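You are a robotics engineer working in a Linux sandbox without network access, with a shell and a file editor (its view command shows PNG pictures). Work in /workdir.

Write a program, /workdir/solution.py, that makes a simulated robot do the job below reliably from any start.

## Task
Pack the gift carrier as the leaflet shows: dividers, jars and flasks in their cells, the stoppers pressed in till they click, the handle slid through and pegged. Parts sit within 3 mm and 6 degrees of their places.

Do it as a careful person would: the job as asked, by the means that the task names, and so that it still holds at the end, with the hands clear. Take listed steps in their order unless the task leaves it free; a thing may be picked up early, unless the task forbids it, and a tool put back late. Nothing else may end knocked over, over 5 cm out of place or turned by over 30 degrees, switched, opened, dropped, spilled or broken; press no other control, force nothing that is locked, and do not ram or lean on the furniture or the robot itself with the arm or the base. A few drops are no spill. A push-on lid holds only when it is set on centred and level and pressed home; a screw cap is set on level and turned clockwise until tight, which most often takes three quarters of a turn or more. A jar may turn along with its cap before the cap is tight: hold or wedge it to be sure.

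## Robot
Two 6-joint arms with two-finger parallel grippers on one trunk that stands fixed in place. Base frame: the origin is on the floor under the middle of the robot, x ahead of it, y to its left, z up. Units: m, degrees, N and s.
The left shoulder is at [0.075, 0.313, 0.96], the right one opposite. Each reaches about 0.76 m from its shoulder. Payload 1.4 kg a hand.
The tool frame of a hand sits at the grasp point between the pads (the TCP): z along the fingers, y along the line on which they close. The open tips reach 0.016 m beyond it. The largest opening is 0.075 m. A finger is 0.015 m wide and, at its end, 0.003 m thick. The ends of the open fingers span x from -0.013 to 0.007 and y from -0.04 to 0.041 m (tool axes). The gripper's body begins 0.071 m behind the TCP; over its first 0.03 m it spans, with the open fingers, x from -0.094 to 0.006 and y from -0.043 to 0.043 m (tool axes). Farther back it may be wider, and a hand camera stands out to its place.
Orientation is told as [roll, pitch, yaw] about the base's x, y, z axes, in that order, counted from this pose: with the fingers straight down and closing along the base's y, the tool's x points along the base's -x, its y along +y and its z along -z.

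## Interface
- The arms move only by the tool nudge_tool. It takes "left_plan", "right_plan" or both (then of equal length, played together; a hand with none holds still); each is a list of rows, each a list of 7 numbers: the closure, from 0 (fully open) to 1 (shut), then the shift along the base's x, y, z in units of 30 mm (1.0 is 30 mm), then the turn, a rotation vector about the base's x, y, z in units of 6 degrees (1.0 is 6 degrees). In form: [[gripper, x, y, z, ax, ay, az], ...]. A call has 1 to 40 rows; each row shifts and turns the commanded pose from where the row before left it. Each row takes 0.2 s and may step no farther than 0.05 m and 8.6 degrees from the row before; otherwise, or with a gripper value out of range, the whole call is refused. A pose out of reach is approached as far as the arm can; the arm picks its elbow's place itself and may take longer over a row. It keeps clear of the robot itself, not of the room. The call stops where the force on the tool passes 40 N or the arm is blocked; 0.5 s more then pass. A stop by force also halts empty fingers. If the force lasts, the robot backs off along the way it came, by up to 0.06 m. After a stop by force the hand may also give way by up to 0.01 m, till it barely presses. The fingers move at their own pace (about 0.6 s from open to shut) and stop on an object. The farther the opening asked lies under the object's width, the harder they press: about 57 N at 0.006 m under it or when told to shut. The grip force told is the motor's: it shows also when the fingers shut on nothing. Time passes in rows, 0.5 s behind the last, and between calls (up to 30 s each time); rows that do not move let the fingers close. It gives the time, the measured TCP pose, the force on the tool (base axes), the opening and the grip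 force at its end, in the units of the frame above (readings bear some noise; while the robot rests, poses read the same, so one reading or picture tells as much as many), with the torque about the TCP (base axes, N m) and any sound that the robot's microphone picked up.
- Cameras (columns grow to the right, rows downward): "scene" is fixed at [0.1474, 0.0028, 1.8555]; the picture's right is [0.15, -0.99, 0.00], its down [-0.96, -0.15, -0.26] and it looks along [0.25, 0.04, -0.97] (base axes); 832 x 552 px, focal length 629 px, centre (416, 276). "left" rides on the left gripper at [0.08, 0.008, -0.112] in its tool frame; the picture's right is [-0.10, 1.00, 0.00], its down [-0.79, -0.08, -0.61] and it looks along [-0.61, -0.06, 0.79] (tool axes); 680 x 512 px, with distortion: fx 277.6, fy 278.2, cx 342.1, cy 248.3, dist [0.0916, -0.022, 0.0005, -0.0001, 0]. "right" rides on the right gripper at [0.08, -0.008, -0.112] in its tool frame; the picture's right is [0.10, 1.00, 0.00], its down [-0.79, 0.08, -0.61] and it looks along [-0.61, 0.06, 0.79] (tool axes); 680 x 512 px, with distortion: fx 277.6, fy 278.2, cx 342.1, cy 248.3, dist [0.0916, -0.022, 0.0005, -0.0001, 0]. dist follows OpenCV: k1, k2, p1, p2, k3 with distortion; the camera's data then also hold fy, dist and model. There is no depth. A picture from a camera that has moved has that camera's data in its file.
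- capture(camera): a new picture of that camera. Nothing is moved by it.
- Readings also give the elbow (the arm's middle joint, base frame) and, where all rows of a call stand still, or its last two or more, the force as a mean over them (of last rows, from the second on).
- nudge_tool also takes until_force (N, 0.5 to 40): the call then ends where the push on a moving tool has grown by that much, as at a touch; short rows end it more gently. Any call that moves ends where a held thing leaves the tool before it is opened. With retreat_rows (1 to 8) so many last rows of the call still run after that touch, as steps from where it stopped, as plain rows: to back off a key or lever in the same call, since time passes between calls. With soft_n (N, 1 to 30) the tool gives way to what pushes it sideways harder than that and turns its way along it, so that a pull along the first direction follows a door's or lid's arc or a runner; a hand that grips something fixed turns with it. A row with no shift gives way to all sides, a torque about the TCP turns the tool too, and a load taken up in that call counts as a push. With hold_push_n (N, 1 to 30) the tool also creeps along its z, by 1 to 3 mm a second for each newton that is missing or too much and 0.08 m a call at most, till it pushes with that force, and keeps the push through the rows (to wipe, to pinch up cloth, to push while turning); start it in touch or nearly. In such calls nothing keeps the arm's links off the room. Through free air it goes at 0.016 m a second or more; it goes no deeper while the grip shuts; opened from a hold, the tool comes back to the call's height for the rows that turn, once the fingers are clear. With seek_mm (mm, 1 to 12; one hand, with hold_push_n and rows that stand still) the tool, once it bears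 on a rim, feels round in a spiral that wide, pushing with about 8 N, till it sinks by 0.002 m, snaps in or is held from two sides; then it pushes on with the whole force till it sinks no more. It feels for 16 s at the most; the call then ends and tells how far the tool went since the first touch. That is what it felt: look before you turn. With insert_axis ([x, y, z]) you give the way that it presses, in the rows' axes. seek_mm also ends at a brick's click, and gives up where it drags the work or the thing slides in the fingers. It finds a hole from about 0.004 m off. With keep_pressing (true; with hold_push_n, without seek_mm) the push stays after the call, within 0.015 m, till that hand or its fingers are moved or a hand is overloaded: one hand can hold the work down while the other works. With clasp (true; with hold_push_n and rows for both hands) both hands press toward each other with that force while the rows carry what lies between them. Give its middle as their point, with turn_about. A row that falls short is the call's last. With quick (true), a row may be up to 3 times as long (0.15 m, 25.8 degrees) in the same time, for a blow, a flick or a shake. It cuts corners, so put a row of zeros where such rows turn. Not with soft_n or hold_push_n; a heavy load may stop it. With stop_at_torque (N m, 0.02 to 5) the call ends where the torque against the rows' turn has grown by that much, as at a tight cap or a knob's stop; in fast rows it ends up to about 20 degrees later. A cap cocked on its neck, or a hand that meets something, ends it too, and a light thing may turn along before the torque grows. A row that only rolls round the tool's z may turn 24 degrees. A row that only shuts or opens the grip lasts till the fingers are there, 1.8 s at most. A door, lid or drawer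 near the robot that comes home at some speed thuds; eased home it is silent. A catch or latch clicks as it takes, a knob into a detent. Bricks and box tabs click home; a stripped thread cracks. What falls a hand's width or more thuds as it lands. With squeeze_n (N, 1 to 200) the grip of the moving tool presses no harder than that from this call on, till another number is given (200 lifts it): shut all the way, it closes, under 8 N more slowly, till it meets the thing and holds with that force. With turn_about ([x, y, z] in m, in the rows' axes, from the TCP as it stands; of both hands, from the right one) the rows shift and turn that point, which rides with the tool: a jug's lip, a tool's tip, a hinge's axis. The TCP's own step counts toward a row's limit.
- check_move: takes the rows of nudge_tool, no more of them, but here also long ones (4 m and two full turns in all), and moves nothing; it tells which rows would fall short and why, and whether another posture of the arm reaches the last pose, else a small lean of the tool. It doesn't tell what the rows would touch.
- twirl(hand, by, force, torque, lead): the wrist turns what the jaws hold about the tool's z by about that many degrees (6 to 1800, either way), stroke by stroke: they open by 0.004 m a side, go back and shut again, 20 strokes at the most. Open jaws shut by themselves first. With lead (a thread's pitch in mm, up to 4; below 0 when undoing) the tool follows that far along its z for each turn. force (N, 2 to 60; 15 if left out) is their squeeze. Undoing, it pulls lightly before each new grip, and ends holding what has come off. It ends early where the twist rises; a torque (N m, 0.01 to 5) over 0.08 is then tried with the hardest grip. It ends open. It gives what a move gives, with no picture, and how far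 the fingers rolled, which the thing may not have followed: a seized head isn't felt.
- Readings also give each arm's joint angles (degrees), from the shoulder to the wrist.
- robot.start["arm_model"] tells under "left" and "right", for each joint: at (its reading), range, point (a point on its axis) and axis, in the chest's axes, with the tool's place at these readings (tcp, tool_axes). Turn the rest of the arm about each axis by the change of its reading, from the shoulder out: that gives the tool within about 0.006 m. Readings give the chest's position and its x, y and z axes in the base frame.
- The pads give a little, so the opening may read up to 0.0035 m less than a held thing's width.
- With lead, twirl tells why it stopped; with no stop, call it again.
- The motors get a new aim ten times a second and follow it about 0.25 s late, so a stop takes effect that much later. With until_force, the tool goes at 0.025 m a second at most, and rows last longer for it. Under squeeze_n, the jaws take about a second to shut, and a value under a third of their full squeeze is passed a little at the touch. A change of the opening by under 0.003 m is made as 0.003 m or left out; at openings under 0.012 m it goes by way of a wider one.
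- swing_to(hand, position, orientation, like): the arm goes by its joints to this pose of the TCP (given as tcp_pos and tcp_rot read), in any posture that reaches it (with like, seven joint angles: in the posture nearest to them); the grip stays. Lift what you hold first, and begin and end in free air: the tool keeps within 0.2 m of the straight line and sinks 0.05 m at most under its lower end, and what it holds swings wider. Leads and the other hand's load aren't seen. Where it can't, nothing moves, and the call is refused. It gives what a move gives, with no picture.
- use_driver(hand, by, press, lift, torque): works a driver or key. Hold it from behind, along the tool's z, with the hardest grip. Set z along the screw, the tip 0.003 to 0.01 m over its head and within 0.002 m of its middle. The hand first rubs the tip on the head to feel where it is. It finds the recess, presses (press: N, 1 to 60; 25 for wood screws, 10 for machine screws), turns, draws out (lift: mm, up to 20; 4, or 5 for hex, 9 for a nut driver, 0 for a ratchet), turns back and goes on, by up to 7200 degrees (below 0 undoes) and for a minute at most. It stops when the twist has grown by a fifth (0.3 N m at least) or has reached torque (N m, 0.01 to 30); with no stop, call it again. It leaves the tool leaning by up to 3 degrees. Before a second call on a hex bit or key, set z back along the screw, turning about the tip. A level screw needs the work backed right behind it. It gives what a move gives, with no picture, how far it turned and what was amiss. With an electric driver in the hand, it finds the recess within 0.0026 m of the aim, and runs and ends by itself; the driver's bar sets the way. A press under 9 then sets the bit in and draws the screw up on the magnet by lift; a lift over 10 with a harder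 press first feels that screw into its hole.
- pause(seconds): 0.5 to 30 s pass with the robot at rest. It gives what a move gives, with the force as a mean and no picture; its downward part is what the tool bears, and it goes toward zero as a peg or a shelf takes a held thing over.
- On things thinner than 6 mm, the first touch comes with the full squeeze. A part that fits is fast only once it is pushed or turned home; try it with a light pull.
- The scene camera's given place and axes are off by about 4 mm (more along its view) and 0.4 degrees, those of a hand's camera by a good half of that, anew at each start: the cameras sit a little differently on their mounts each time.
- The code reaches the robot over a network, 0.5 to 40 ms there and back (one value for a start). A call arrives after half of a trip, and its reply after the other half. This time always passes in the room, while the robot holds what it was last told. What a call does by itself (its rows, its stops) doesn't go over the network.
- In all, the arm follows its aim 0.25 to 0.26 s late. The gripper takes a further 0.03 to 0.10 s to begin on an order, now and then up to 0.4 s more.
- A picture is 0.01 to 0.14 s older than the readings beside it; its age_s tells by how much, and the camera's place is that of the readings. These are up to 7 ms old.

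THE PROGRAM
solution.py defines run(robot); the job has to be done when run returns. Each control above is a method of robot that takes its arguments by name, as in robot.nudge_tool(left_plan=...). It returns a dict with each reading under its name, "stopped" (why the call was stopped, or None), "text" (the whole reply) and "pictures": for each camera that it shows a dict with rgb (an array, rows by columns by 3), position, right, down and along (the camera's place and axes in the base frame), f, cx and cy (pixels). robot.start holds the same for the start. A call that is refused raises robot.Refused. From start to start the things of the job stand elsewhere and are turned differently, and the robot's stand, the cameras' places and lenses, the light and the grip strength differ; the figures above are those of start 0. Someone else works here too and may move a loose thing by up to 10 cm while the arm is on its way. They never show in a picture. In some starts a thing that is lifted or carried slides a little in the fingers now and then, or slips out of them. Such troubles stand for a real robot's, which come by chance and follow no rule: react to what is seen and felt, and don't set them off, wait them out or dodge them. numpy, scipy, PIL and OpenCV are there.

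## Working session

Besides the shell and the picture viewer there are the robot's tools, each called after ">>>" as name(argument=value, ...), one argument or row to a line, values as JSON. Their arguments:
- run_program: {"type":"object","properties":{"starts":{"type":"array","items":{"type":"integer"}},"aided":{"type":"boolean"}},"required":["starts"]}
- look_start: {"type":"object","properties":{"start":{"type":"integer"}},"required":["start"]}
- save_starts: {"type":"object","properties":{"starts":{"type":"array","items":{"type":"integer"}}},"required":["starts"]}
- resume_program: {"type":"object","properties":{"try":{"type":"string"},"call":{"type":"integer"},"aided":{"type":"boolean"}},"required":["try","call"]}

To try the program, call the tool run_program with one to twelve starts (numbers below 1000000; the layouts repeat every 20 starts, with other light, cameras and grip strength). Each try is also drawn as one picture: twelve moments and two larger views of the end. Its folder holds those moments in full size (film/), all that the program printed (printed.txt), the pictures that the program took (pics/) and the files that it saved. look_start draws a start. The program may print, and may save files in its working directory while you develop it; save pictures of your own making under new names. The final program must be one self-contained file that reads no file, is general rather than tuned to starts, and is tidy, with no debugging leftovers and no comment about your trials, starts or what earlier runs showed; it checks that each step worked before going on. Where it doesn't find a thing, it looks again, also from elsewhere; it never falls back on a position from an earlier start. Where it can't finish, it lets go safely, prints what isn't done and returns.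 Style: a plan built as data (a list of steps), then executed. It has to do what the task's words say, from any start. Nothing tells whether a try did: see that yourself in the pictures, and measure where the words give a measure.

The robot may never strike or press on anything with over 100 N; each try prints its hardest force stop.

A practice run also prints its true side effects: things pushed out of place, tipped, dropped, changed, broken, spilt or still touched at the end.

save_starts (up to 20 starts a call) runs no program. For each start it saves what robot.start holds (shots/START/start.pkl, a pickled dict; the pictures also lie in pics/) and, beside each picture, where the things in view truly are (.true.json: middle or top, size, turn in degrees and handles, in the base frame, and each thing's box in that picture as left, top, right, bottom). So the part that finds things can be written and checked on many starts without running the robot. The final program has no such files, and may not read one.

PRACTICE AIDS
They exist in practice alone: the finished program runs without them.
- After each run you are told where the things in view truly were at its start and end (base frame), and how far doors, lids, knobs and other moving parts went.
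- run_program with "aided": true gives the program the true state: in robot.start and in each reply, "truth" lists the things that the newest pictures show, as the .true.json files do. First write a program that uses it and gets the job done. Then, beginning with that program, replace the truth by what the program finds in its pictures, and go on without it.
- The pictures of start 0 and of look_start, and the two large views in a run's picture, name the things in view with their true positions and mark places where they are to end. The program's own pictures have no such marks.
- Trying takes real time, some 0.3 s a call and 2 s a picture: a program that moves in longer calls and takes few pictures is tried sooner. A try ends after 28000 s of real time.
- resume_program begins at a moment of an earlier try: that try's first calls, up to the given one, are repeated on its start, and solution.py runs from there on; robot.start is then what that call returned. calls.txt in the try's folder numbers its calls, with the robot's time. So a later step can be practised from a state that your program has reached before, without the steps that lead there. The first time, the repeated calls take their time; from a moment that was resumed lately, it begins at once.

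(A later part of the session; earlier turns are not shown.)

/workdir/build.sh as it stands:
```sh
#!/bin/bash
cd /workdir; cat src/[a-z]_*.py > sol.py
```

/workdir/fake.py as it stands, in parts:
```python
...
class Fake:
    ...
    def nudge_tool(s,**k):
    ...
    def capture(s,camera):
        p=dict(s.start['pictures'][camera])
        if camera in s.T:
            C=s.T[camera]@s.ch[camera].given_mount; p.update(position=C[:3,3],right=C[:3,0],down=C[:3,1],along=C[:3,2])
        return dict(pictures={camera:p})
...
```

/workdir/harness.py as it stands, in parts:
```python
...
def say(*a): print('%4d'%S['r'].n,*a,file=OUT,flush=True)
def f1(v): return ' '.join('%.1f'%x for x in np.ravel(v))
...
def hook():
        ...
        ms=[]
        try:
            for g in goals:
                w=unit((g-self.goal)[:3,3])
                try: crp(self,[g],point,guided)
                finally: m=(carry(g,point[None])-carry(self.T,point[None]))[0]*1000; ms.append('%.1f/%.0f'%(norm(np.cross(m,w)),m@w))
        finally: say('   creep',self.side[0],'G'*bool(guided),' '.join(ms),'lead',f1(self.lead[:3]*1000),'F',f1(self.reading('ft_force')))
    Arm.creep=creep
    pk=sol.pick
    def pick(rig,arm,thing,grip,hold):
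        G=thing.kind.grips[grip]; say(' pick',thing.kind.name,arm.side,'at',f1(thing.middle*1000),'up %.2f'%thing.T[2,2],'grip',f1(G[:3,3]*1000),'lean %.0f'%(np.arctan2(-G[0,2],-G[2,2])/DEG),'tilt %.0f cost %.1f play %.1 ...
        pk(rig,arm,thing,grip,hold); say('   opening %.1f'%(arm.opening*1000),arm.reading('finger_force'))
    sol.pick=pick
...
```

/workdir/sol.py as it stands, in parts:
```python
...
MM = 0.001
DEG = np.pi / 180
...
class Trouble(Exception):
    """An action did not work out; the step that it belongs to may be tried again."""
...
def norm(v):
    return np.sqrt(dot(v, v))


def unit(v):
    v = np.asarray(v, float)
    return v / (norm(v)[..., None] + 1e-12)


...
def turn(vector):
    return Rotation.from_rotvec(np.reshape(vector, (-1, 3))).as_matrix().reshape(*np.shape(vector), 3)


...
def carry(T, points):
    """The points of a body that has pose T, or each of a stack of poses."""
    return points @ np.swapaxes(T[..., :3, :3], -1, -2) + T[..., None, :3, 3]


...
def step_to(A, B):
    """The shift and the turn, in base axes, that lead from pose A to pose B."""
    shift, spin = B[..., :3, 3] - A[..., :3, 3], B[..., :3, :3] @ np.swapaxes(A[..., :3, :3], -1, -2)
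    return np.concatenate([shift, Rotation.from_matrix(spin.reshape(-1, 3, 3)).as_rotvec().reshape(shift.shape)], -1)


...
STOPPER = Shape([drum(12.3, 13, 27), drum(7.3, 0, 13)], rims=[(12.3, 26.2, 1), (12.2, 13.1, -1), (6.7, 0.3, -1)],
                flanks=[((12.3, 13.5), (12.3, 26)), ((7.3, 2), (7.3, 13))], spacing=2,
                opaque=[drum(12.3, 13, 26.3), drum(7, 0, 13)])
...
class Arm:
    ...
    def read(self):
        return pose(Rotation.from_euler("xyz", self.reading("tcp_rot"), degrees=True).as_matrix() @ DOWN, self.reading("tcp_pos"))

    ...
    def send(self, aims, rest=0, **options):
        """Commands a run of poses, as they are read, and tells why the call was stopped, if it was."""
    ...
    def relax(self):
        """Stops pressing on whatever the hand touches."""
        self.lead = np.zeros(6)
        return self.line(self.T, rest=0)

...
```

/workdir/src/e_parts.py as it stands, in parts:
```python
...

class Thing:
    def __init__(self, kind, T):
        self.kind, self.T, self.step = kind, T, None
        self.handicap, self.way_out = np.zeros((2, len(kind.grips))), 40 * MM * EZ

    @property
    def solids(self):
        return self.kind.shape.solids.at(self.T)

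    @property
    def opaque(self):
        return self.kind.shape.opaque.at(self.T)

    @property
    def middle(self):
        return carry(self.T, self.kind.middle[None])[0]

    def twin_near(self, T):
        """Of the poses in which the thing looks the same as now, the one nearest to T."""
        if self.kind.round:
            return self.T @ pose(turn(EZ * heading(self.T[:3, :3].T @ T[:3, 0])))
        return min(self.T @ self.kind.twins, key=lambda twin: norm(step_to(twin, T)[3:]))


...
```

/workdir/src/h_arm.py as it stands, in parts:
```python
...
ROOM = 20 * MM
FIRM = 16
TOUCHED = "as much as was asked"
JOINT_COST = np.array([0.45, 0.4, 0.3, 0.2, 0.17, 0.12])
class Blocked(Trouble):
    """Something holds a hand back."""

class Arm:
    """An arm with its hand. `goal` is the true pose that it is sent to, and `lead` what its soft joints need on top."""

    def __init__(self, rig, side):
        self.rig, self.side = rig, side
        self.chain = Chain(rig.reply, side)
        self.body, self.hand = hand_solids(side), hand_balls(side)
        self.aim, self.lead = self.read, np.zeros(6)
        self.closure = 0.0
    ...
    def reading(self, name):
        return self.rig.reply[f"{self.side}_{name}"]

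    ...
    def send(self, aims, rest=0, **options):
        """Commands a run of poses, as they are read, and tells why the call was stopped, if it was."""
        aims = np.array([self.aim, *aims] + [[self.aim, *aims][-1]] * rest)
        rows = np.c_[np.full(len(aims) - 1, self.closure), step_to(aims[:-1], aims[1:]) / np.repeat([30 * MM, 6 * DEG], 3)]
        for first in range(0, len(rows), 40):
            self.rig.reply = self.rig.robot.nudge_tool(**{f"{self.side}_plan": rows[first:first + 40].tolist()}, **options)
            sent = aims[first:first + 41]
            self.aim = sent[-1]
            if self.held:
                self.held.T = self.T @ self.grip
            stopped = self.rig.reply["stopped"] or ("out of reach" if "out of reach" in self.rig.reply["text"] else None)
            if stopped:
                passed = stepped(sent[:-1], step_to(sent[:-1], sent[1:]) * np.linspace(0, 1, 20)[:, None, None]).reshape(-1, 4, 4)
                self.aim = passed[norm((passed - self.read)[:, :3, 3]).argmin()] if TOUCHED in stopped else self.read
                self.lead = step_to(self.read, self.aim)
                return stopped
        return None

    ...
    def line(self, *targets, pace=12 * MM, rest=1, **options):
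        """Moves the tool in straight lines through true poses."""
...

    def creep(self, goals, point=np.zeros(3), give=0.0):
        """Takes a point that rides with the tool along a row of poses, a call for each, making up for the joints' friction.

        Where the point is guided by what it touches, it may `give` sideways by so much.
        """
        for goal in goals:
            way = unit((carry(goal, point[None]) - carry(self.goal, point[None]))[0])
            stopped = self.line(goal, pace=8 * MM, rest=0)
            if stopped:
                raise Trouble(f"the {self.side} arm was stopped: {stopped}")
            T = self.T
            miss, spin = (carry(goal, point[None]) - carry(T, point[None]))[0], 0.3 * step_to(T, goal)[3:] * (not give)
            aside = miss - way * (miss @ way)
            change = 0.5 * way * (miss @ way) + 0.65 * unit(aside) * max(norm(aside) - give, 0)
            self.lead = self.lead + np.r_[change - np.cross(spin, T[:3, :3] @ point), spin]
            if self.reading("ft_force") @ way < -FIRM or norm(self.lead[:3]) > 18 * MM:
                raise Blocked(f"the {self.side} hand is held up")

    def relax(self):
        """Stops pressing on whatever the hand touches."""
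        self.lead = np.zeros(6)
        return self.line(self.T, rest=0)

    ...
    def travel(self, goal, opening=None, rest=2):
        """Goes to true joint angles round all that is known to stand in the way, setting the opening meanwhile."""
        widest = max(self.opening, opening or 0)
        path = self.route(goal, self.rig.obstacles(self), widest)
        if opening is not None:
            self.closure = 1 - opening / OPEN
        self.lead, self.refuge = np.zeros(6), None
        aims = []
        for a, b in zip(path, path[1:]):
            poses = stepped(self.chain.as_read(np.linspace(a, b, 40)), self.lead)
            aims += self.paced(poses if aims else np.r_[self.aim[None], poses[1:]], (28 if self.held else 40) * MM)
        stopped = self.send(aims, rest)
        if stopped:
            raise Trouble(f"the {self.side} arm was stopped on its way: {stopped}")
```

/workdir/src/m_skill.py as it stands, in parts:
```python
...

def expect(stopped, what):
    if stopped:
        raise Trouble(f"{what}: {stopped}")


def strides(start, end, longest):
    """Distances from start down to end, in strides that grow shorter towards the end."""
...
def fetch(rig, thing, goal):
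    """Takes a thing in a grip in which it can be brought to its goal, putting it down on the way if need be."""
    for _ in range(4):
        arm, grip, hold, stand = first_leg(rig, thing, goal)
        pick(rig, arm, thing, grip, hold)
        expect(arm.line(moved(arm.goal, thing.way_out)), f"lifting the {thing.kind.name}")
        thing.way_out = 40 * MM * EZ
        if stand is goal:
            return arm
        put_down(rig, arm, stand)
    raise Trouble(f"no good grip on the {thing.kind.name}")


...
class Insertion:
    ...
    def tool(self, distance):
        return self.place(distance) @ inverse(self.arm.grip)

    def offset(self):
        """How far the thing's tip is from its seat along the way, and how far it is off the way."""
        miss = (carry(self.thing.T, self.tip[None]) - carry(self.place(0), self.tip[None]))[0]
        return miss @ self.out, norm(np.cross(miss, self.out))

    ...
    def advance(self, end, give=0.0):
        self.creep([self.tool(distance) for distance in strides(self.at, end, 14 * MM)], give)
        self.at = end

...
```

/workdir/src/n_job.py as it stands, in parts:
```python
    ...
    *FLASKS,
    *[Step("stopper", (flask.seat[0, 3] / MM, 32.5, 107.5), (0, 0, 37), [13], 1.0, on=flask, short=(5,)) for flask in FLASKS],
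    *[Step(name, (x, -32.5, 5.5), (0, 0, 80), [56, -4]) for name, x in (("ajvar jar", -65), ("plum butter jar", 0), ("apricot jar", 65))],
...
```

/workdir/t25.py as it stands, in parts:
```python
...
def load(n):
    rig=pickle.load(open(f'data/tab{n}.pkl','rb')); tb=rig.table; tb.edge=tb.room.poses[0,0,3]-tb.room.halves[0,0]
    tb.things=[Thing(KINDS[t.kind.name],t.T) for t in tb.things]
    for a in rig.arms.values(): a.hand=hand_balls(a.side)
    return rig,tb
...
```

```bash
cd /workdir; cat runs/015_start18/dev.txt; tail -5 runs/015_start18/calls.txt; cat rec.py
```

```text
 169 STEP 3 flask
 169  pick flask left at 515.5 278.5 827.0 up 1.00 grip 0.4 0.0 100.3 lean -35 tilt 35 cost 0.4 play 7.5
 172    fit flask l 0.65 n139 d -0.6 -0.4 0.7 0.2 -0.0 -0.0
 178    creep l  3.6/1 1.6/2 2.1/1 0.6/-0 0.6/0 0.6/-0 lead 3.4 1.2 0.4 F -4.9 -0.3 -0.6
 179    opening 23.9 50.9
 184    fit carrier lr 0.61 n642 d -0.8 -0.9 -0.0 0.0 0.0 0.4
 184    fit flask lr 0.58 n301 d 0.5 -0.1 -0.1 0.5 -0.6 -0.0
 188    creep l  7.0/-1 1.8/2 1.6/1 1.5/-2 lead -0.3 -5.5 2.5 F 4.0 -1.8 -0.3
 191    creep l G 1.3/-1 1.6/-1 0.5/1 lead -0.0 -5.4 2.6 F 1.1 -1.9 -1.0
 196    creep l G 0.7/1 1.0/2 0.4/0 1.3/-1 0.2/0 lead 0.1 -5.5 1.3 F -3.3 1.5 -1.2
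 198    fit carrier lr 0.60 n620 d -0.3 0.8 -0.2 0.0 0.0 -0.4
 198    fit flask lr 0.63 n247 d 0.2 0.4 0.4 -0.3 0.3 0.0
 202    creep l  1.8/-1 0.9/-0 1.3/-0 1.2/1 lead 0.8 -4.0 1.7 F -1.0 -0.3 -0.9
 203    creep l G 1.0/1 lead 0.4 -3.8 1.2 F 5.1 -2.7 4.1
 207    fit carrier lr 0.60 n708 d 0.2 -0.4 -0.0 0.0 0.0 0.0
 207    fit flask lr 0.61 n297 d 0.5 -0.9 0.8 0.5 -0.4 -0.0
 208 done 3 call 208 t 338 real 49 mine 0.9 0.5 0.8 | true 1.5 -0.7 -0.0 tilt 0
 208 STEP 4 flask
 208  pick flask left at 520.4 366.6 827.5 up 1.00 grip 0.5 0.0 100.1 lean -14 tilt 14 cost 0.2 play 7.5
 210    fit flask l 0.58 n193 d -0.1 1.0 0.1 -0.1 0.4 0.0
 216    creep l  1.5/2 0.2/2 0.4/2 0.3/0 0.3/0 0.5/-0 lead 1.7 0.1 -2.2 F 0.1 0.3 1.2
 217    opening 23.5 50.6
 222    fit carrier lr 0.54 n869 d 1.6 1.5 0.1 0.0 0.0 0.3
 222    fit flask lr 0.54 n274 d 0.1 -0.1 0.4 0.3 0.6 -0.0
 226    creep l  7.2/-2 0.3/1 1.1/2 0.1/-0 lead 3.7 -0.6 1.0 F 2.4 -1.6 -0.9
 229    creep l G 1.0/0 1.3/-0 1.5/-0 lead 3.5 -1.2 1.2 F 2.7 -1.2 -1.1
 234    creep l G 0.9/2 0.7/0 1.4/0 1.3/-0 1.1/0 lead 3.0 -1.3 -0.3 F 0.3 0.8 0.0
 236    fit carrier lr 0.58 n812 d 0.4 -0.3 0.1 -0.0 -0.0 -0.1
 236    fit flask lr 0.60 n228 d -0.1 0.3 0.1 0.2 0.2 0.0
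 240    creep l  1.1/0 0.9/-0 0.3/0 0.5/1 lead 2.3 -2.1 -0.5 F 0.9 0.2 2.7
 241    creep l G 0.2/1 lead 2.5 -2.2 -0.9 F 2.1 -1.7 4.9
 245    fit carrier lr 0.60 n887 d 0.0 -1.7 0.1 -0.0 -0.0 -0.4
 245    fit flask lr 0.60 n259 d 0.4 0.1 -0.0 0.4 0.6 0.0
 246 done 4 call 246 t 385 real 102 mine -0.1 0.4 -0.0 | true 0.5 0.5 -0.0 tilt 0
 246 STEP 5 flask
 246  pick flask left at 521.9 492.8 826.8 up 1.00 grip 0.5 0.0 100.1 lean -14 tilt 13 cost 0.5 play 7.5
 248    fit flask l 0.58 n194 d -0.5 0.6 0.1 0.4 -0.2 -0.0
 254    creep l  1.9/1 0.4/1 0.9/1 1.2/-1 0.2/1 2.8/-0 lead -0.5 0.4 -1.6 F -9.2 -2.5 -1.2
 255    opening 23.5 50.9
 260    fit carrier lr 0.58 n859 d 1.4 0.8 -0.0 0.0 -0.0 0.4
 260    fit flask lr 0.60 n280 d -1.5 2.4 -0.8 0.6 0.3 -0.0
 264    creep l  4.6/-0 1.5/2 0.4/0 0.7/1 lead 2.4 -1.1 0.4 F 0.7 -0.8 -0.2
 267    creep l G 0.7/1 0.1/1 0.4/-0 lead 2.3 -1.1 -0.3 F -0.6 -0.2 -0.6
 272    creep l G 0.4/-0 0.6/0 0.4/0 0.7/1 0.8/0 lead 2.3 -1.1 -0.7 F 0.6 0.4 -1.0
 274    fit carrier lr 0.56 n719 d -0.8 -0.4 0.1 0.0 -0.0 -0.2
 274    fit flask lr 0.61 n175 d 0.1 0.2 -0.3 -0.2 -0.3 -0.0
 278    creep l  0.2/-0 0.8/0 1.0/0 0.5/0 lead 2.4 -0.4 -0.9 F -0.7 0.0 2.6
 279    creep l G 0.3/0 lead 2.5 -0.5 -1.1 F -2.9 0.8 2.2
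 283    fit carrier lr 0.56 n812 d 0.6 0.5 0.0 0.0 0.0 0.0
 283    fit flask lr 0.59 n180 d -0.2 0.0 -0.5 0.2 0.0 0.0
 284 done 5 call 284 t 433 real 159 mine -0.0 -0.2 -0.5 | true 0.5 -0.4 -0.0 tilt 0
280 426.5 s nudge_tool
281 428.6 s nudge_tool
282 428.6 s capture
283 428.7 s capture
284 433.3 s nudge_tool
"""development only: counts and logs the calls"""
import pickle,time,numpy as np
class Rec:
    def __init__(s,robot,n=0): s.robot=robot; s.start=robot.start; s.Refused=robot.Refused; s.n=n; s.log=[]; s.truth=robot.start.get('truth')
    def __getattr__(s,k):
        if k.startswith('__'): raise AttributeError(k)
        f=getattr(s.robot,k)
        def g(**a):
            r=f(**a); s.n+=1
            if r.get('truth'): s.truth=r['truth']
            s.log.append((k,a,{x:y for x,y in r.items() if x!='pictures'})); return r
        return g
```

```bash
cd /workdir; python - <<'E'
import re
s=open('src/m_skill.py').read()
s=s.replace('''        for _ in range(4):
            if abs(self.offset()[0] - self.short) > 1.3 * MM:
                self.advance(self.short - 0.7 * MM, 1 * MM)
''','''        if step.kind.shape is STOPPER:
            r = arm.send([], rest=12, hold_push_n=25, insert_axis=list(-self.out))
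            print(self.rig.reply["text"], self.offset())
            arm.relax()
        else:
          for _ in range(4):
            if abs(self.offset()[0] - self.short) > 1.3 * MM:
                self.advance(self.short - 0.7 * MM, 1 * MM)
''')
open('src/m_skill.py','w').write(s)
E
./build.sh; echo '{"until":7}' > cfg.json; cat solution.py
```

```text
import sys; sys.path.insert(0,'/workdir')
from harness import run
```

>>> resume_program(
  try="015_start18",
  call=284,
  aided=true,
)

```text
start 18: the program ran to its end; ended at 482 s after 28 calls; force stops 0; side effects: none; picture: runs/016_start18/film.png
truly, at the start (base frame, m): gift carrier middle [0.434, 0.046, 0.846], turned -88.0 degrees; long card divider middle [0.543, -0.221, 0.798], turned -91.0 degrees; carrier handle middle [0.393, -0.217, 0.787], turned -91.0 degrees; small ajvar jar middle [0.442, 0.289, 0.818], turned -73.0 degrees; brandy flask middle [0.525, 0.49, 0.827], turned -96.0 degrees; small plum butter jar middle [0.405, 0.483, 0.818], turned 160.0 degrees; brandy flask middle [0.524, 0.364, 0.827], turned -93.0 degrees; small apricot jar middle [0.424, 0.369, 0.818], turned -93.0 degrees; brandy flask middle [0.52, 0.276, 0.827], turned -93.0 degrees; short card divider middle [0.493, -0.22, 0.798], turned -91.0 degrees; handle peg middle [0.312, -0.283, 0.792], turned -154.0 degrees; short card divider middle [0.445, -0.219, 0.798], turned -91.0 degrees; handle peg middle [0.452, -0.334, 0.777], turned -51.0 degrees; flask stopper middle [0.341, 0.248, 0.783], turned -176.0 degrees; flask stopper middle [0.339, 0.373, 0.784], turned -93.0 degrees; flask stopper middle [0.337, 0.507, 0.783], turned 43.0 degrees
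truly, at the end (base frame, m): gift carrier middle [0.375, 0.06, 0.846], turned -89.0 degrees; long card divider middle [0.376, 0.06, 0.794], turned -89.0 degrees; carrier handle middle [0.393, -0.217, 0.787], turned -91.0 degrees; brandy flask middle [0.407, 0.125, 0.823], turned -171.0 degrees; small plum butter jar middle [0.405, 0.483, 0.818], turned 160.0 degrees; brandy flask middle [0.408, 0.06, 0.823], turned -134.0 degrees; small apricot jar middle [0.424, 0.369, 0.818], turned -93.0 degrees; brandy flask middle [0.408, -0.006, 0.823], turned 154.0 degrees; short card divider middle [0.376, 0.028, 0.794], turned -180.0 degrees; handle peg middle [0.312, -0.282, 0.792], turned -154.0 degrees; short card divider middle [0.375, 0.093, 0.794], turned -179.0 degrees; handle peg middle [0.451, -0.332, 0.777], turned -51.0 degrees; flask stopper middle [0.341, 0.248, 0.783], turned -176.0 degrees; flask stopper middle [0.339, 0.373, 0.784], turned -93.0 degrees; flask stopper middle [0.408, -0.006, 0.883], turned 25.0 degrees; divider board middle [0.433, -0.218, 0.778], turned -91.0 degrees
time: 471.4
left_tcp_pos: [0.4059, -0.0098, 0.8975]
left_tcp_rot: [0.2, 13.2, 68.0]
left_ft_force: [1.1, 6.2, 25.3]
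left_mean force: [1.25, 4.51, 19.72]
left_torque: [0.25, 0.13, 0.0]
left_opening: 0.0235
left_finger_force: 51.0
left_joint angles: [32.0, 40.6, 0.0, 71.6, 65.7, 77.0, 100.2]
left_elbow: [0.223, 0.1979, 1.1599]
right_tcp_pos: [0.4392, -0.1066, 0.9346]
right_tcp_rot: [-47.8, -39.0, 149.1]
right_ft_force: [-0.3, -0.2, 0.8]
right_mean force: [-0.56, -0.1, 1.25]
right_torque: [-0.06, 0.07, -0.03]
right_opening: 0.0745
right_finger_force: 0.2
right_joint angles: [11.3, 16.6, 0.0, 109.0, 35.0, 33.6, -109.6]
right_elbow: [0.1541, -0.281, 1.2128]
left joints allow a turn about the tool's z of: [220.0, -10.0]
chest position: [-0.0001, 0.0, 0.9598]
chest axes: [[1.0, 0.0, 0.0003], [0.0, 1.0, -0.0002], [-0.0003, 0.0002, 1.0]]
heard: snap (np.float64(-0.003829811684532689), np.float64(0.007650367102068896))
done 6 call 312 t 482 real 54 mine 2.1 -0.6 1.6 | true 1.6 -0.7 2.0 tilt 0
```

View /workdir/runs/016_start18/film.png

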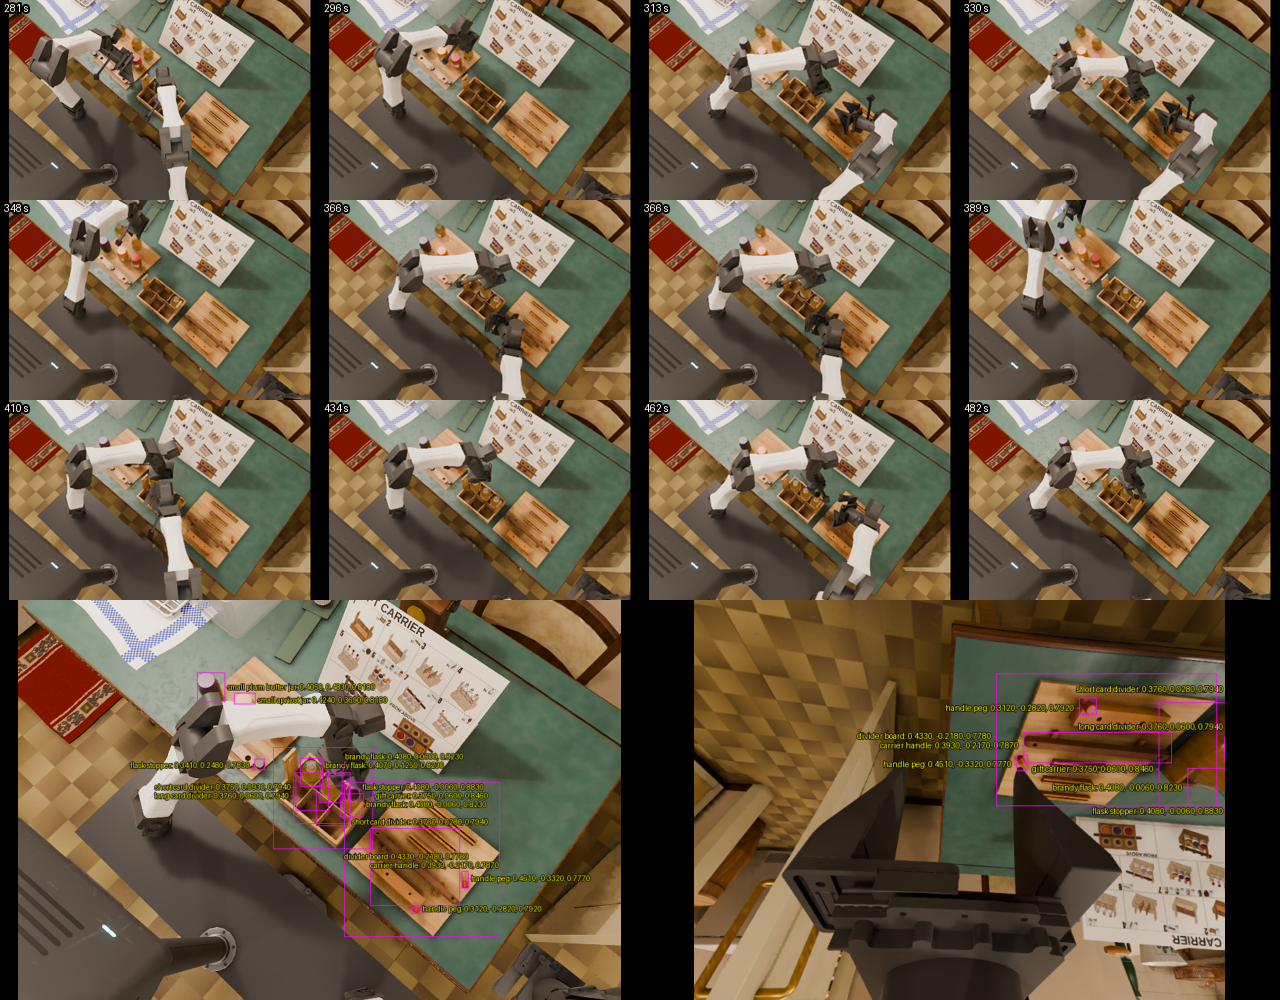

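```bash
cd /workdir; cat runs/016_start18/dev.txt; ls runs/016_start18 runs/016_start18/film; cat shots/18/*scene*.true.json | python -c "
import json,sys
for t in json.load(sys.stdin) if 0 else []: pass"; ls shots/18 shots/18/*; python -c "
import json,glob
f=glob.glob('/workdir/shots/18/**/*scene*.true.json',recursive=True)[0]
d=json.load(open(f))
for t in (d if isinstance(d,list) else d['things']): print(t)
"
```

```text
 284 STEP 6 stopper
 284  pick stopper left at 333.2 511.2 784.2 up 1.00 grip 1.9 0.0 31.9 lean 7 tilt 10 cost 0.2 play 7.5
 286    fit stopper l 0.76 n67 d 0.0 -1.7 0.1 1.1 0.4 -0.0
 292    creep l  1.6/2 1.0/2 0.6/1 1.2/-0 0.8/-0 0.7/0 lead 0.1 0.8 -2.3 F -0.9 0.2 0.8
 293    opening 23.5 51.1
 298    fit carrier lr 0.63 n852 d -1.3 -0.7 0.1 -0.0 -0.0 -0.2
 298    fit flask lr 0.59 n211 d -0.2 -1.1 -0.6 -0.0 0.0 0.0
 298    fit stopper lr 0.80 n65 d -0.4 -0.8 0.2 1.3 -0.8 0.0
 302    creep l  1.7/0 0.7/1 0.9/-1 0.8/0 lead 0.7 -1.6 -0.3 F -4.6 1.4 -0.6
 305    creep l G 1.2/1 0.9/0 0.6/0 lead 0.7 -1.5 -1.4 F -3.5 2.3 1.0
 306    send l {'hold_push_n': 25, 'insert_axis': [np.float64(-0.00034966027119059305), np.float64(0.0016906033789915575), np.float64(-0.9999985097708175)]} -> None ['heard: snap'] F 1.1 6.2 25.3
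 308    send l {} -> out of reach ["left hand out of reach, approached as far as the arm can: row 1 (row 1: the arm can't take that pose from this posture; short by 0.0 m and 4.0 degrees)"] F 0.5 -0.5 2.2
 311    fit carrier lr 0.52 n745 d -0.9 0.7 -0.1 0.0 -0.0 0.1
 311    fit stopper lr 0.78 n124 d -0.6 0.4 1.4 0.4 0.1 0.0
 312 done 6 call 312 t 482 real 54 mine 2.1 -0.6 1.6 | true 1.6 -0.7 2.0 tilt 0
runs/016_start18:
calls.txt
ck7.pkl
dev.txt
film
film.png
log.pkl
ov_6.jpg
pics
printed.txt
solution.py

runs/016_start18/film:
00_281s.png
01_296s.png
02_313s.png
03_330s.png
04_348s.png
05_366s.png
06_366s.png
07_389s.png
08_410s.png
09_434s.png
10_462s.png
11_482s.png
shots/18/start.pkl

shots/18:
pics
start.pkl

shots/18/pics:
000_left.json
000_left.png
000_left.true.json
000_right.json
000_right.png
000_right.true.json
000_scene.json
000_scene.png
000_scene.true.json
{'name': 'gift carrier', 'centre': [0.434, 0.046, 0.846], 'size': [0.208, 0.143, 0.172], 'yaw': -88.0, 'tilt': 0, 'foot_top_z': [0.76, 0.932], 'box': [379, 184, 516, 324]}
{'name': 'long card divider', 'centre': [0.543, -0.221, 0.798], 'size': [0.191, 0.003, 0.056], 'yaw': -91.0, 'tilt': 0, 'foot_top_z': [0.77, 0.826], 'box': [554, 266, 648, 342]}
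{'name': 'carrier handle', 'centre': [0.393, -0.217, 0.787], 'size': [0.268, 0.014, 0.018], 'yaw': -91.0, 'tilt': 0, 'foot_top_z': [0.778, 0.796], 'box': [486, 315, 609, 421]}
{'name': 'small ajvar jar', 'centre': [0.442, 0.289, 0.818], 'size': [0.056, 0.056, 0.096], 'yaw': -73.0, 'tilt': 0, 'foot_top_z': [0.77, 0.866], 'box': [336, 147, 369, 193]}
{'name': 'brandy flask', 'centre': [0.525, 0.49, 0.827], 'size': [0.056, 0.056, 0.115], 'yaw': -96.0, 'tilt': 0, 'foot_top_z': [0.77, 0.885], 'box': [292, 55, 323, 107]}
{'name': 'small plum butter jar', 'centre': [0.405, 0.483, 0.818], 'size': [0.056, 0.056, 0.096], 'yaw': 160.0, 'tilt': 0, 'foot_top_z': [0.77, 0.866], 'box': [247, 100, 285, 148]}
{'name': 'brandy flask', 'centre': [0.524, 0.364, 0.827], 'size': [0.056, 0.056, 0.115], 'yaw': -93.0, 'tilt': 0, 'foot_top_z': [0.77, 0.885], 'box': [338, 94, 368, 143]}
{'name': 'small apricot jar', 'centre': [0.424, 0.369, 0.818], 'size': [0.056, 0.056, 0.096], 'yaw': -93.0, 'tilt': 0, 'foot_top_z': [0.77, 0.866], 'box': [298, 128, 333, 175]}
{'name': 'brandy flask', 'centre': [0.52, 0.276, 0.827], 'size': [0.056, 0.056, 0.115], 'yaw': -93.0, 'tilt': 0, 'foot_top_z': [0.77, 0.885], 'box': [370, 123, 399, 170]}
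{'name': 'short card divider', 'centre': [0.493, -0.22, 0.798], 'size': [0.126, 0.003, 0.056], 'yaw': -91.0, 'tilt': 0, 'foot_top_z': [0.77, 0.826], 'box': [551, 298, 615, 351]}
{'name': 'handle peg', 'centre': [0.312, -0.283, 0.792], 'size': [0.014, 0.014, 0.04], 'yaw': -154.0, 'tilt': 4, 'foot_top_z': [0.771, 0.812], 'box': [544, 423, 554, 432]}
{'name': 'short card divider', 'centre': [0.445, -0.219, 0.798], 'size': [0.126, 0.003, 0.056], 'yaw': -91.0, 'tilt': 0, 'foot_top_z': [0.77, 0.826], 'box': [535, 317, 598, 371]}
{'name': 'handle peg', 'centre': [0.452, -0.334, 0.777], 'size': [0.014, 0.014, 0.04], 'yaw': -51.0, 'tilt': 90, 'foot_top_z': [0.77, 0.784], 'box': [613, 374, 622, 397]}
{'name': 'flask stopper', 'centre': [0.341, 0.248, 0.783], 'size': [0.025, 0.025, 0.027], 'yaw': -176.0, 'tilt': 0, 'foot_top_z': [0.77, 0.797], 'box': [326, 219, 340, 234]}
{'name': 'flask stopper', 'centre': [0.339, 0.373, 0.784], 'size': [0.025, 0.025, 0.027], 'yaw': -93.0, 'tilt': 0, 'foot_top_z': [0.771, 0.798], 'box': [278, 180, 292, 195]}
{'name': 'flask stopper', 'centre': [0.337, 0.507, 0.783], 'size': [0.025, 0.025, 0.027], 'yaw': 43.0, 'tilt': 0, 'foot_top_z': [0.77, 0.797], 'box': [229, 141, 243, 156]}cat: 'shots/18/*scene*.true.json': No such file or directory
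```

```bash
cd /workdir; cat > t31.py <<'E'
import pickle,sys,harness
from sol import *
np.set_printoptions(precision=1,suppress=True,linewidth=200)
L=pickle.load(open(sys.argv[1]+'/log.pkl','rb'))
U=np.r_[[1000]*3,[1/DEG]*3]
lo,hi=int(sys.argv[2]),int(sys.argv[3])
for l in L:
    if lo<=l['n']<=hi: print(l['n'],l['side'][0],'read',l['read'][:3,3]*1000,'aim-read',step_to(l['read'],l['aim'])*U,'sent',step_to(l['a0'],l['aims'][-1])*U if len(l['aims']) else '', 'F',l['F'],l['stopped'],list(l['o']))
E
python t31.py runs/016_start18 298 320
```

```text
299 l read [409.   -3.9 929.4] aim-read [ 0.4 -1.2 -0.1 -0.9  0.1  0.2] sent [ -0.9  -0.6 -10.   -1.4   0.8  -0.1] F [-0.2, -1.7, 1.8] None []
300 l read [409.9  -4.6 926.5] aim-read [-0.3 -1.4 -1.3 -0.6  0.  -0. ] sent [ 0.2 -1.  -4.1 -0.3  0.   0. ] F [0.8, -1.0, 1.7] None []
301 l read [408.9  -4.6 920.5] aim-read [ 0.4 -1.8  0.1 -0.7  0.   0.1] sent [-0.3 -0.3 -4.6 -0.1 -0.  -0. ] F [3.0, -1.4, 1.1] None []
302 l read [408.6  -5.4 917.4] aim-read [ 1.  -1.4 -0.4 -0.8  0.   0.1] sent [ 0.3 -0.4 -3.6 -0.1 -0.   0. ] F [-4.6, 1.4, -0.6] None []
303 l read [410.1  -5.5 916.8] aim-read [-0.  -1.2 -1.8 -0.7  0.3  0. ] sent [ 0.5  0.1 -2.1 -0.1  0.   0. ] F [0.4, 0.6, 1.5] None []
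304 l read [410.1  -5.6 911.7] aim-read [-0.  -1.1 -1.4 -0.8  0.2  0.1] sent [-0.   0.  -4.6  0.   0.  -0. ] F [-0.6, -0.1, 2.0] None []
305 l read [409.9  -5.1 907.6] aim-read [ 0.1 -1.6 -1.5 -0.9  0.  -0. ] sent [-0.  -0.  -4.2  0.   0.  -0. ] F [-3.5, 2.3, 1.0] None []
306 l read [405.9  -9.8 897.5] aim-read [ 4.1  3.1  8.6  2.8 -1.4 -0.4] sent  F [1.1, 6.2, 25.3] None ['hold_push_n', 'insert_axis']
307 l read [402.7 -10.6 890.1] aim-read [ 3.2  0.8  7.4  2.4 -1.4 -0.6] sent [-4.2 -3.1 -8.6 -2.8  1.4  0.4] F [2.5, 9.7, 28.2] None []
308 l read [405.8 -10.9 900.7] aim-read [0. 0. 0. 0. 0. 0.] sent  F [0.5, -0.5, 2.2] out of reach []
309 l read [410.7  -0.3 909.9] aim-read [-0.6  0.5 34.2 -0.2 -0.3 -0.5] sent [ 4.3 11.1 43.4  0.  -0.   0. ] F [0.1, -0.4, -1.9] None []
312 r read [ 261.2 -469.6 1031.1] aim-read [-4.5  1.2  2.7 -0.   0.6 -0.8] sent [-182.9 -364.7   99.6  -19.    63.  -117. ] F [1.3, 1.0, -2.6] None []
```

```bash
cd /workdir; cat > solution.py <<'E'
import numpy as np
def run(robot):
    def show(tag,r):
        print(tag,r['time'],np.array(r['left_tcp_pos'])*1000,r['left_tcp_rot'],'F',r['left_ft_force'],r['left_torque'],r['stopped'],[l for l in r['text'].split('\n') if ':' not in l or l.startswith('heard') or 'reach' in l], [(t['centre'],t['tilt']) for t in r.get('truth',[]) if 'stopper' in t['name'] and t['centre'][2]>.85])
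    show('start',robot.start)
    for k in range(10):
        r=robot.nudge_tool(left_plan=[[1,0,0,-0.1,0,0,0]]); show('down3',r)
        if 'heard' in r['text'] or r['stopped']: break
    show('pic',robot.capture(camera='right'))
    for j in range(k-1):
        r=robot.nudge_tool(left_plan=[[1,0,0,0.1,0,0,0]]); show('up3',r)
    show('open',robot.nudge_tool(left_plan=[[0.5,0,0,0,0,0,0]]*2))
    show('up30',robot.nudge_tool(left_plan=[[0.5,0,0,0.5,0,0,0]]*2))
    show('pic',robot.capture(camera='right'))
E
```

```text
(no output)
```

>>> resume_program(
  try="016_start18",
  call=305,
  aided=true,
)

```text
start 18: the program crashed; ended at 475 s after 10 calls; force stops 0; side effects: gc cork2 is still touched; picture: runs/017_start18/film.png
truly, at the start (base frame, m): gift carrier middle [0.434, 0.046, 0.846], turned -88.0 degrees; long card divider middle [0.543, -0.221, 0.798], turned -91.0 degrees; carrier handle middle [0.393, -0.217, 0.787], turned -91.0 degrees; small ajvar jar middle [0.442, 0.289, 0.818], turned -73.0 degrees; brandy flask middle [0.525, 0.49, 0.827], turned -96.0 degrees; small plum butter jar middle [0.405, 0.483, 0.818], turned 160.0 degrees; brandy flask middle [0.524, 0.364, 0.827], turned -93.0 degrees; small apricot jar middle [0.424, 0.369, 0.818], turned -93.0 degrees; brandy flask middle [0.52, 0.276, 0.827], turned -93.0 degrees; short card divider middle [0.493, -0.22, 0.798], turned -91.0 degrees; handle peg middle [0.312, -0.283, 0.792], turned -154.0 degrees; short card divider middle [0.445, -0.219, 0.798], turned -91.0 degrees; handle peg middle [0.452, -0.334, 0.777], turned -51.0 degrees; flask stopper middle [0.341, 0.248, 0.783], turned -176.0 degrees; flask stopper middle [0.339, 0.373, 0.784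], turned -93.0 degrees; flask stopper middle [0.337, 0.507, 0.783], turned 43.0 degrees
truly, at the end (base frame, m): gift carrier middle [0.375, 0.06, 0.846], turned -89.0 degrees; long card divider middle [0.376, 0.06, 0.794], turned -89.0 degrees; carrier handle middle [0.393, -0.217, 0.787], turned -91.0 degrees; small ajvar jar middle [0.442, 0.289, 0.818], turned -73.0 degrees; brandy flask middle [0.407, 0.125, 0.823], turned -171.0 degrees; small plum butter jar middle [0.405, 0.483, 0.818], turned 160.0 degrees; brandy flask middle [0.408, 0.06, 0.823], turned -134.0 degrees; small apricot jar middle [0.424, 0.369, 0.818], turned -93.0 degrees; brandy flask middle [0.408, -0.009, 0.824], turned 154.0 degrees; short card divider middle [0.376, 0.028, 0.794], turned -180.0 degrees; handle peg middle [0.312, -0.282, 0.792], turned -154.0 degrees; short card divider middle [0.375, 0.093, 0.794], turned -179.0 degrees; flask stopper middle [0.341, 0.248, 0.783], turned -176.0 degrees; flask stopper middle [0.407, -0.01, 0.883], turned 24.0 degrees; divider board middle [0.433, -0.218, 0.778], turned -91.0 degrees; gift carrier leaflet middle [0.726, 0.091, 0.893], turned -89.0 degrees
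start 468.5 [410.   -5.2 907.4] [0.2, 9.3, 67.6] F [-2.7, 1.8, 1.4] [0.06, 0.05, -0.02] None [] [([0.408, -0.007, 0.888], 1)]
down3 469.2 [409.9  -5.5 904.7] [0.1, 9.3, 67.5] F [-0.3, 0.8, 1.3] [0.06, 0.01, -0.02] None [] [([0.408, -0.007, 0.885], 1)]
down3 469.9 [408.8  -6.3 903.2] [0.4, 10.0, 67.6] F [4.7, -1.3, 8.6] [0.16, 0.06, -0.01] None [] [([0.408, -0.007, 0.884], 1)]
down3 470.6 [408.5  -6.7 902.7] [0.3, 10.5, 67.7] F [3.9, 0.0, 11.0] [0.18, -0.01, 0.0] None [] [([0.408, -0.007, 0.884], 1)]
down3 471.4 [408.7  -7.2 902. ] [0.3, 11.1, 67.8] F [3.2, 0.8, 13.3] [0.25, 0.0, 0.04] None [] [([0.408, -0.008, 0.884], 0)]
down3 472.1 [408.3  -8.4 901.8] [0.1, 11.5, 67.7] F [2.6, 1.8, 15.6] [0.26, 0.05, 0.0] None [] [([0.408, -0.009, 0.884], 0)]
down3 472.9 [407.8  -9.9 901.2] [-0.1, 12.1, 67.7] F [1.7, 2.7, 18.4] [0.21, 0.02, 0.0] None [] [([0.408, -0.011, 0.884], 1)]
down3 473.6 [407.5 -10.1 900.7] [-0.2, 12.3, 67.7] F [2.2, 4.5, 21.6] [0.18, -0.01, 0.06] None [] [([0.407, -0.011, 0.884], 1)]
down3 474.3 [407.  -10.2 899.7] [-0.1, 12.8, 67.8] F [0.8, 4.9, 22.8] [0.21, 0.07, 0.05] None [] [([0.407, -0.011, 0.884], 2)]
down3 475.0 [406.4  -9.3 898. ] [0.1, 12.9, 67.9] F [1.5, 7.3, 24.8] [0.2, 0.06, 0.02] None ['heard: snap'] [([0.407, -0.01, 0.883], 2)]
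Traceback (most recent call last):
  File "solution.py", line 9, in run
    show('pic',robot.capture(camera='right'))
    ~~~~^^^^^^^^^^^^^^^^^^^^^^^^^^^^^^^^^^^^^
  File "solution.py", line 4, in show
    print(tag,r['time'],np.array(r['left_tcp_pos'])*1000,r['left_tcp_rot'],'F',r['left_ft_force'],r['left_torque'],r['stopped'],[l for l in r['text'].split('\n') if ':' not in l or l.startswith('heard') or 'reach' in l], [(t['centre'],t['tilt']) for t in r.get('truth',[]) if 'stopper' in t['name'] and t['centre'][2]>.85])
              ~^^^^^^^^
KeyError: 'time'
```

```bash
cd /workdir; printf "import sys; sys.path.insert(0,'/workdir')\nfrom harness import run\n" > solution.py; cp solution.py stub.py
python - <<'E'
s=open('src/h_arm.py').read()
old=s[s.index('    def creep(self'):s.index('    def relax(self')]
new='''    def steer(self, goal, point, way, gains, give):
        """Changes the lead by shares of what a point of the tool misses its goal by: along the way, aside and in turn."""
        T = self.T
        miss, spin = (carry(goal, point[None]) - carry(T, point[None]))[0], gains[2] * step_to(T, goal)[3:]
        aside = miss - way * (miss @ way)
        change = gains[0] * way * (miss @ way) + gains[1] * unit(aside) * max(norm(aside) - give, 0)
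        self.lead = self.lead + np.r_[change - np.cross(spin, T[:3, :3] @ point), spin]

    def creep(self, goals, point=np.zeros(3), give=0.0):
        """Takes a point that rides with the tool along a row of poses, a call for each, making up for the joints' friction.

        Where the point is guided by what it touches, it may `give` sideways by so much.
        """
        for goal in goals:
            way = unit((carry(goal, point[None]) - carry(self.goal, point[None]))[0])
            expect(self.line(goal, pace=8 * MM, rest=0), f"the {self.side} arm was stopped")
            self.steer(goal, point, way, (0.5, 0.65, 0 if give else 0.3), give)
            if self.reading("ft_force") @ way < -FIRM or norm(self.lead[:3]) > 18 * MM:
                raise Blocked(f"the {self.side} hand is held up")

    def press(self, goal, point, way):
        """Pushes harder and harder, keeping a point of the tool in line, till the held thing snaps home; then eases off."""
        aims, lead = [], self.lead
        while not self.held.clicked and self.reading("ft_force") @ way > -HARDEST and len(aims) < 20:
            aims.append(self.aim)
            self.lead = self.lead + np.r_[3 * MM * way, 0, 0, 0]
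            if self.line(goal, rest=0):
                return self.relax()
            self.steer(goal, point, way, (0, 0.9, 0.6), 0)
        self.lead = lead
        return self.send(aims[::-1], rest=1)

'''
s=s.replace(old,new).replace('FIRM = 16\n','FIRM, HARDEST = 16, 34\n')
s=s.replace('''                self.held.T = self.T @ self.grip
''','''                self.held.T = self.T @ self.grip
                self.held.clicked |= "snap" in self.rig.reply["text"]
''')
s=s.replace('''class Arm:''','''def expect(stopped, what):
    if stopped:
        raise Trouble(f"{what}: {stopped}")


class Arm:''')
s=s.replace('''        stopped = self.send(aims, rest)
        if stopped:
            raise Trouble(f"the {self.side} arm was stopped on its way: {stopped}")''','''        expect(self.send(aims, rest), f"the {self.side} arm was stopped on its way")''')
open('src/h_arm.py','w').write(s)
s=open('src/e_parts.py').read()
s=s.replace('''        self.kind, self.T, self.step = kind, T, None
''','''        self.kind, self.T, self.step, self.clicked = kind, T, None, False
''').replace('class Thing:\n','class Thing:\n    clicked = False\n')
open('src/e_parts.py','w').write(s)
s=open('src/m_skill.py').read()
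s=s.replace('''def expect(stopped, what):
    if stopped:
        raise Trouble(f"{what}: {stopped}")


''','')
s=s.replace('''            r = arm.send([], rest=12, hold_push_n=25, insert_axis=list(-self.out))
            print(self.rig.reply["text"], self.offset())
            arm.relax()
''','''            self.advance(2 * MM, 1 * MM)
            arm.press(self.tool(1 * MM), carry(arm.grip, self.tip[None])[0], -self.out)
''')
open('src/m_skill.py','w').write(s)
s=open('src/n_job.py').read()
s=s.replace('107.5), (0, 0, 37), [13], 1.0, on=flask, short=(5,))','109.4), (0, 0, 35), [11], 1.0, on=flask)')
open('src/n_job.py','w').write(s)
s=open('harness.py').read()
s=s.replace('''    pk=sol.pick''','''    prs=Arm.press; st=Arm.steer
    def press(self,goal,point,way):
        ms=[]
        def steer(self,goal,point,way,gains,give):
            m=(carry(goal,point[None])-carry(self.T,point[None]))[0]*1000; ms.append('%.1f,%.1f/%.0f/%.0fN'%(m[0],m[1],m@way,self.reading('ft_force')@way)); st(self,goal,point,way,gains,give)
        Arm.steer=steer
        try: return prs(self,goal,point,way)
        finally: Arm.steer=st; say('   press',' '.join(ms),'F',f1(self.reading('ft_force')))
    Arm.press=press
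    pk=sol.pick''')
open('harness.py','w').write(s)
E
./build.sh; echo '{"until":12}' > cfg.json
```

```text
(no output)
```

>>> resume_program(
  try="015_start18",
  call=284,
  aided=true,
)

```text
start 18: the program ran to its end; ended at 586 s after 108 calls; force stops 0; side effects: gc jar red is still touched; picture: runs/018_start18/film.png
truly, at the start (base frame, m): gift carrier middle [0.434, 0.046, 0.846], turned -88.0 degrees; long card divider middle [0.543, -0.221, 0.798], turned -91.0 degrees; carrier handle middle [0.393, -0.217, 0.787], turned -91.0 degrees; small ajvar jar middle [0.442, 0.289, 0.818], turned -73.0 degrees; brandy flask middle [0.525, 0.49, 0.827], turned -96.0 degrees; small plum butter jar middle [0.405, 0.483, 0.818], turned 160.0 degrees; brandy flask middle [0.524, 0.364, 0.827], turned -93.0 degrees; small apricot jar middle [0.424, 0.369, 0.818], turned -93.0 degrees; brandy flask middle [0.52, 0.276, 0.827], turned -93.0 degrees; short card divider middle [0.493, -0.22, 0.798], turned -91.0 degrees; handle peg middle [0.312, -0.283, 0.792], turned -154.0 degrees; short card divider middle [0.445, -0.219, 0.798], turned -91.0 degrees; handle peg middle [0.452, -0.334, 0.777], turned -51.0 degrees; flask stopper middle [0.341, 0.248, 0.783], turned -176.0 degrees; flask stopper middle [0.339, 0.373, 0.784], turned -93.0 degrees; flask stopper middle [0.337, 0.507, 0.783], turned 43.0 degrees
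truly, at the end (base frame, m): gift carrier middle [0.375, 0.06, 0.846], turned -89.0 degrees; long card divider middle [0.376, 0.06, 0.794], turned -89.0 degrees; carrier handle middle [0.393, -0.217, 0.787], turned -91.0 degrees; small ajvar jar middle [0.443, 0.289, 0.851], turned -73.0 degrees; brandy flask middle [0.407, 0.125, 0.823], turned -171.0 degrees; small plum butter jar middle [0.405, 0.483, 0.818], turned 160.0 degrees; brandy flask middle [0.409, 0.06, 0.823], turned -134.0 degrees; small apricot jar middle [0.424, 0.369, 0.818], turned -93.0 degrees; brandy flask middle [0.408, -0.006, 0.823], turned 153.0 degrees; short card divider middle [0.376, 0.028, 0.794], turned -180.0 degrees; handle peg middle [0.312, -0.282, 0.792], turned -154.0 degrees; short card divider middle [0.375, 0.093, 0.794], turned -179.0 degrees; handle peg middle [0.451, -0.332, 0.777], turned -51.0 degrees; flask stopper middle [0.407, 0.125, 0.883], turned -133.0 degrees; flask stopper middle [0.409, 0.06, 0.883], turned 162.0 degrees; flask stopper middle [0.408, -0.006, 0.883], turned -95.0 degrees
done 6 call 318 t 484 real 52 mine 1.3 -0.5 -0.2 | true 1.6 -0.7 0.1 tilt 0
done 7 call 350 t 530 real 99 mine 0.3 0.7 -0.3 | true 0.6 1.5 0.1 tilt 0
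done 8 call 382 t 574 real 149 mine 0.7 -0.2 0.3 | true 0.6 0.6 0.1 tilt 0
FAILED 9 Trouble('no free way for the left arm')
```

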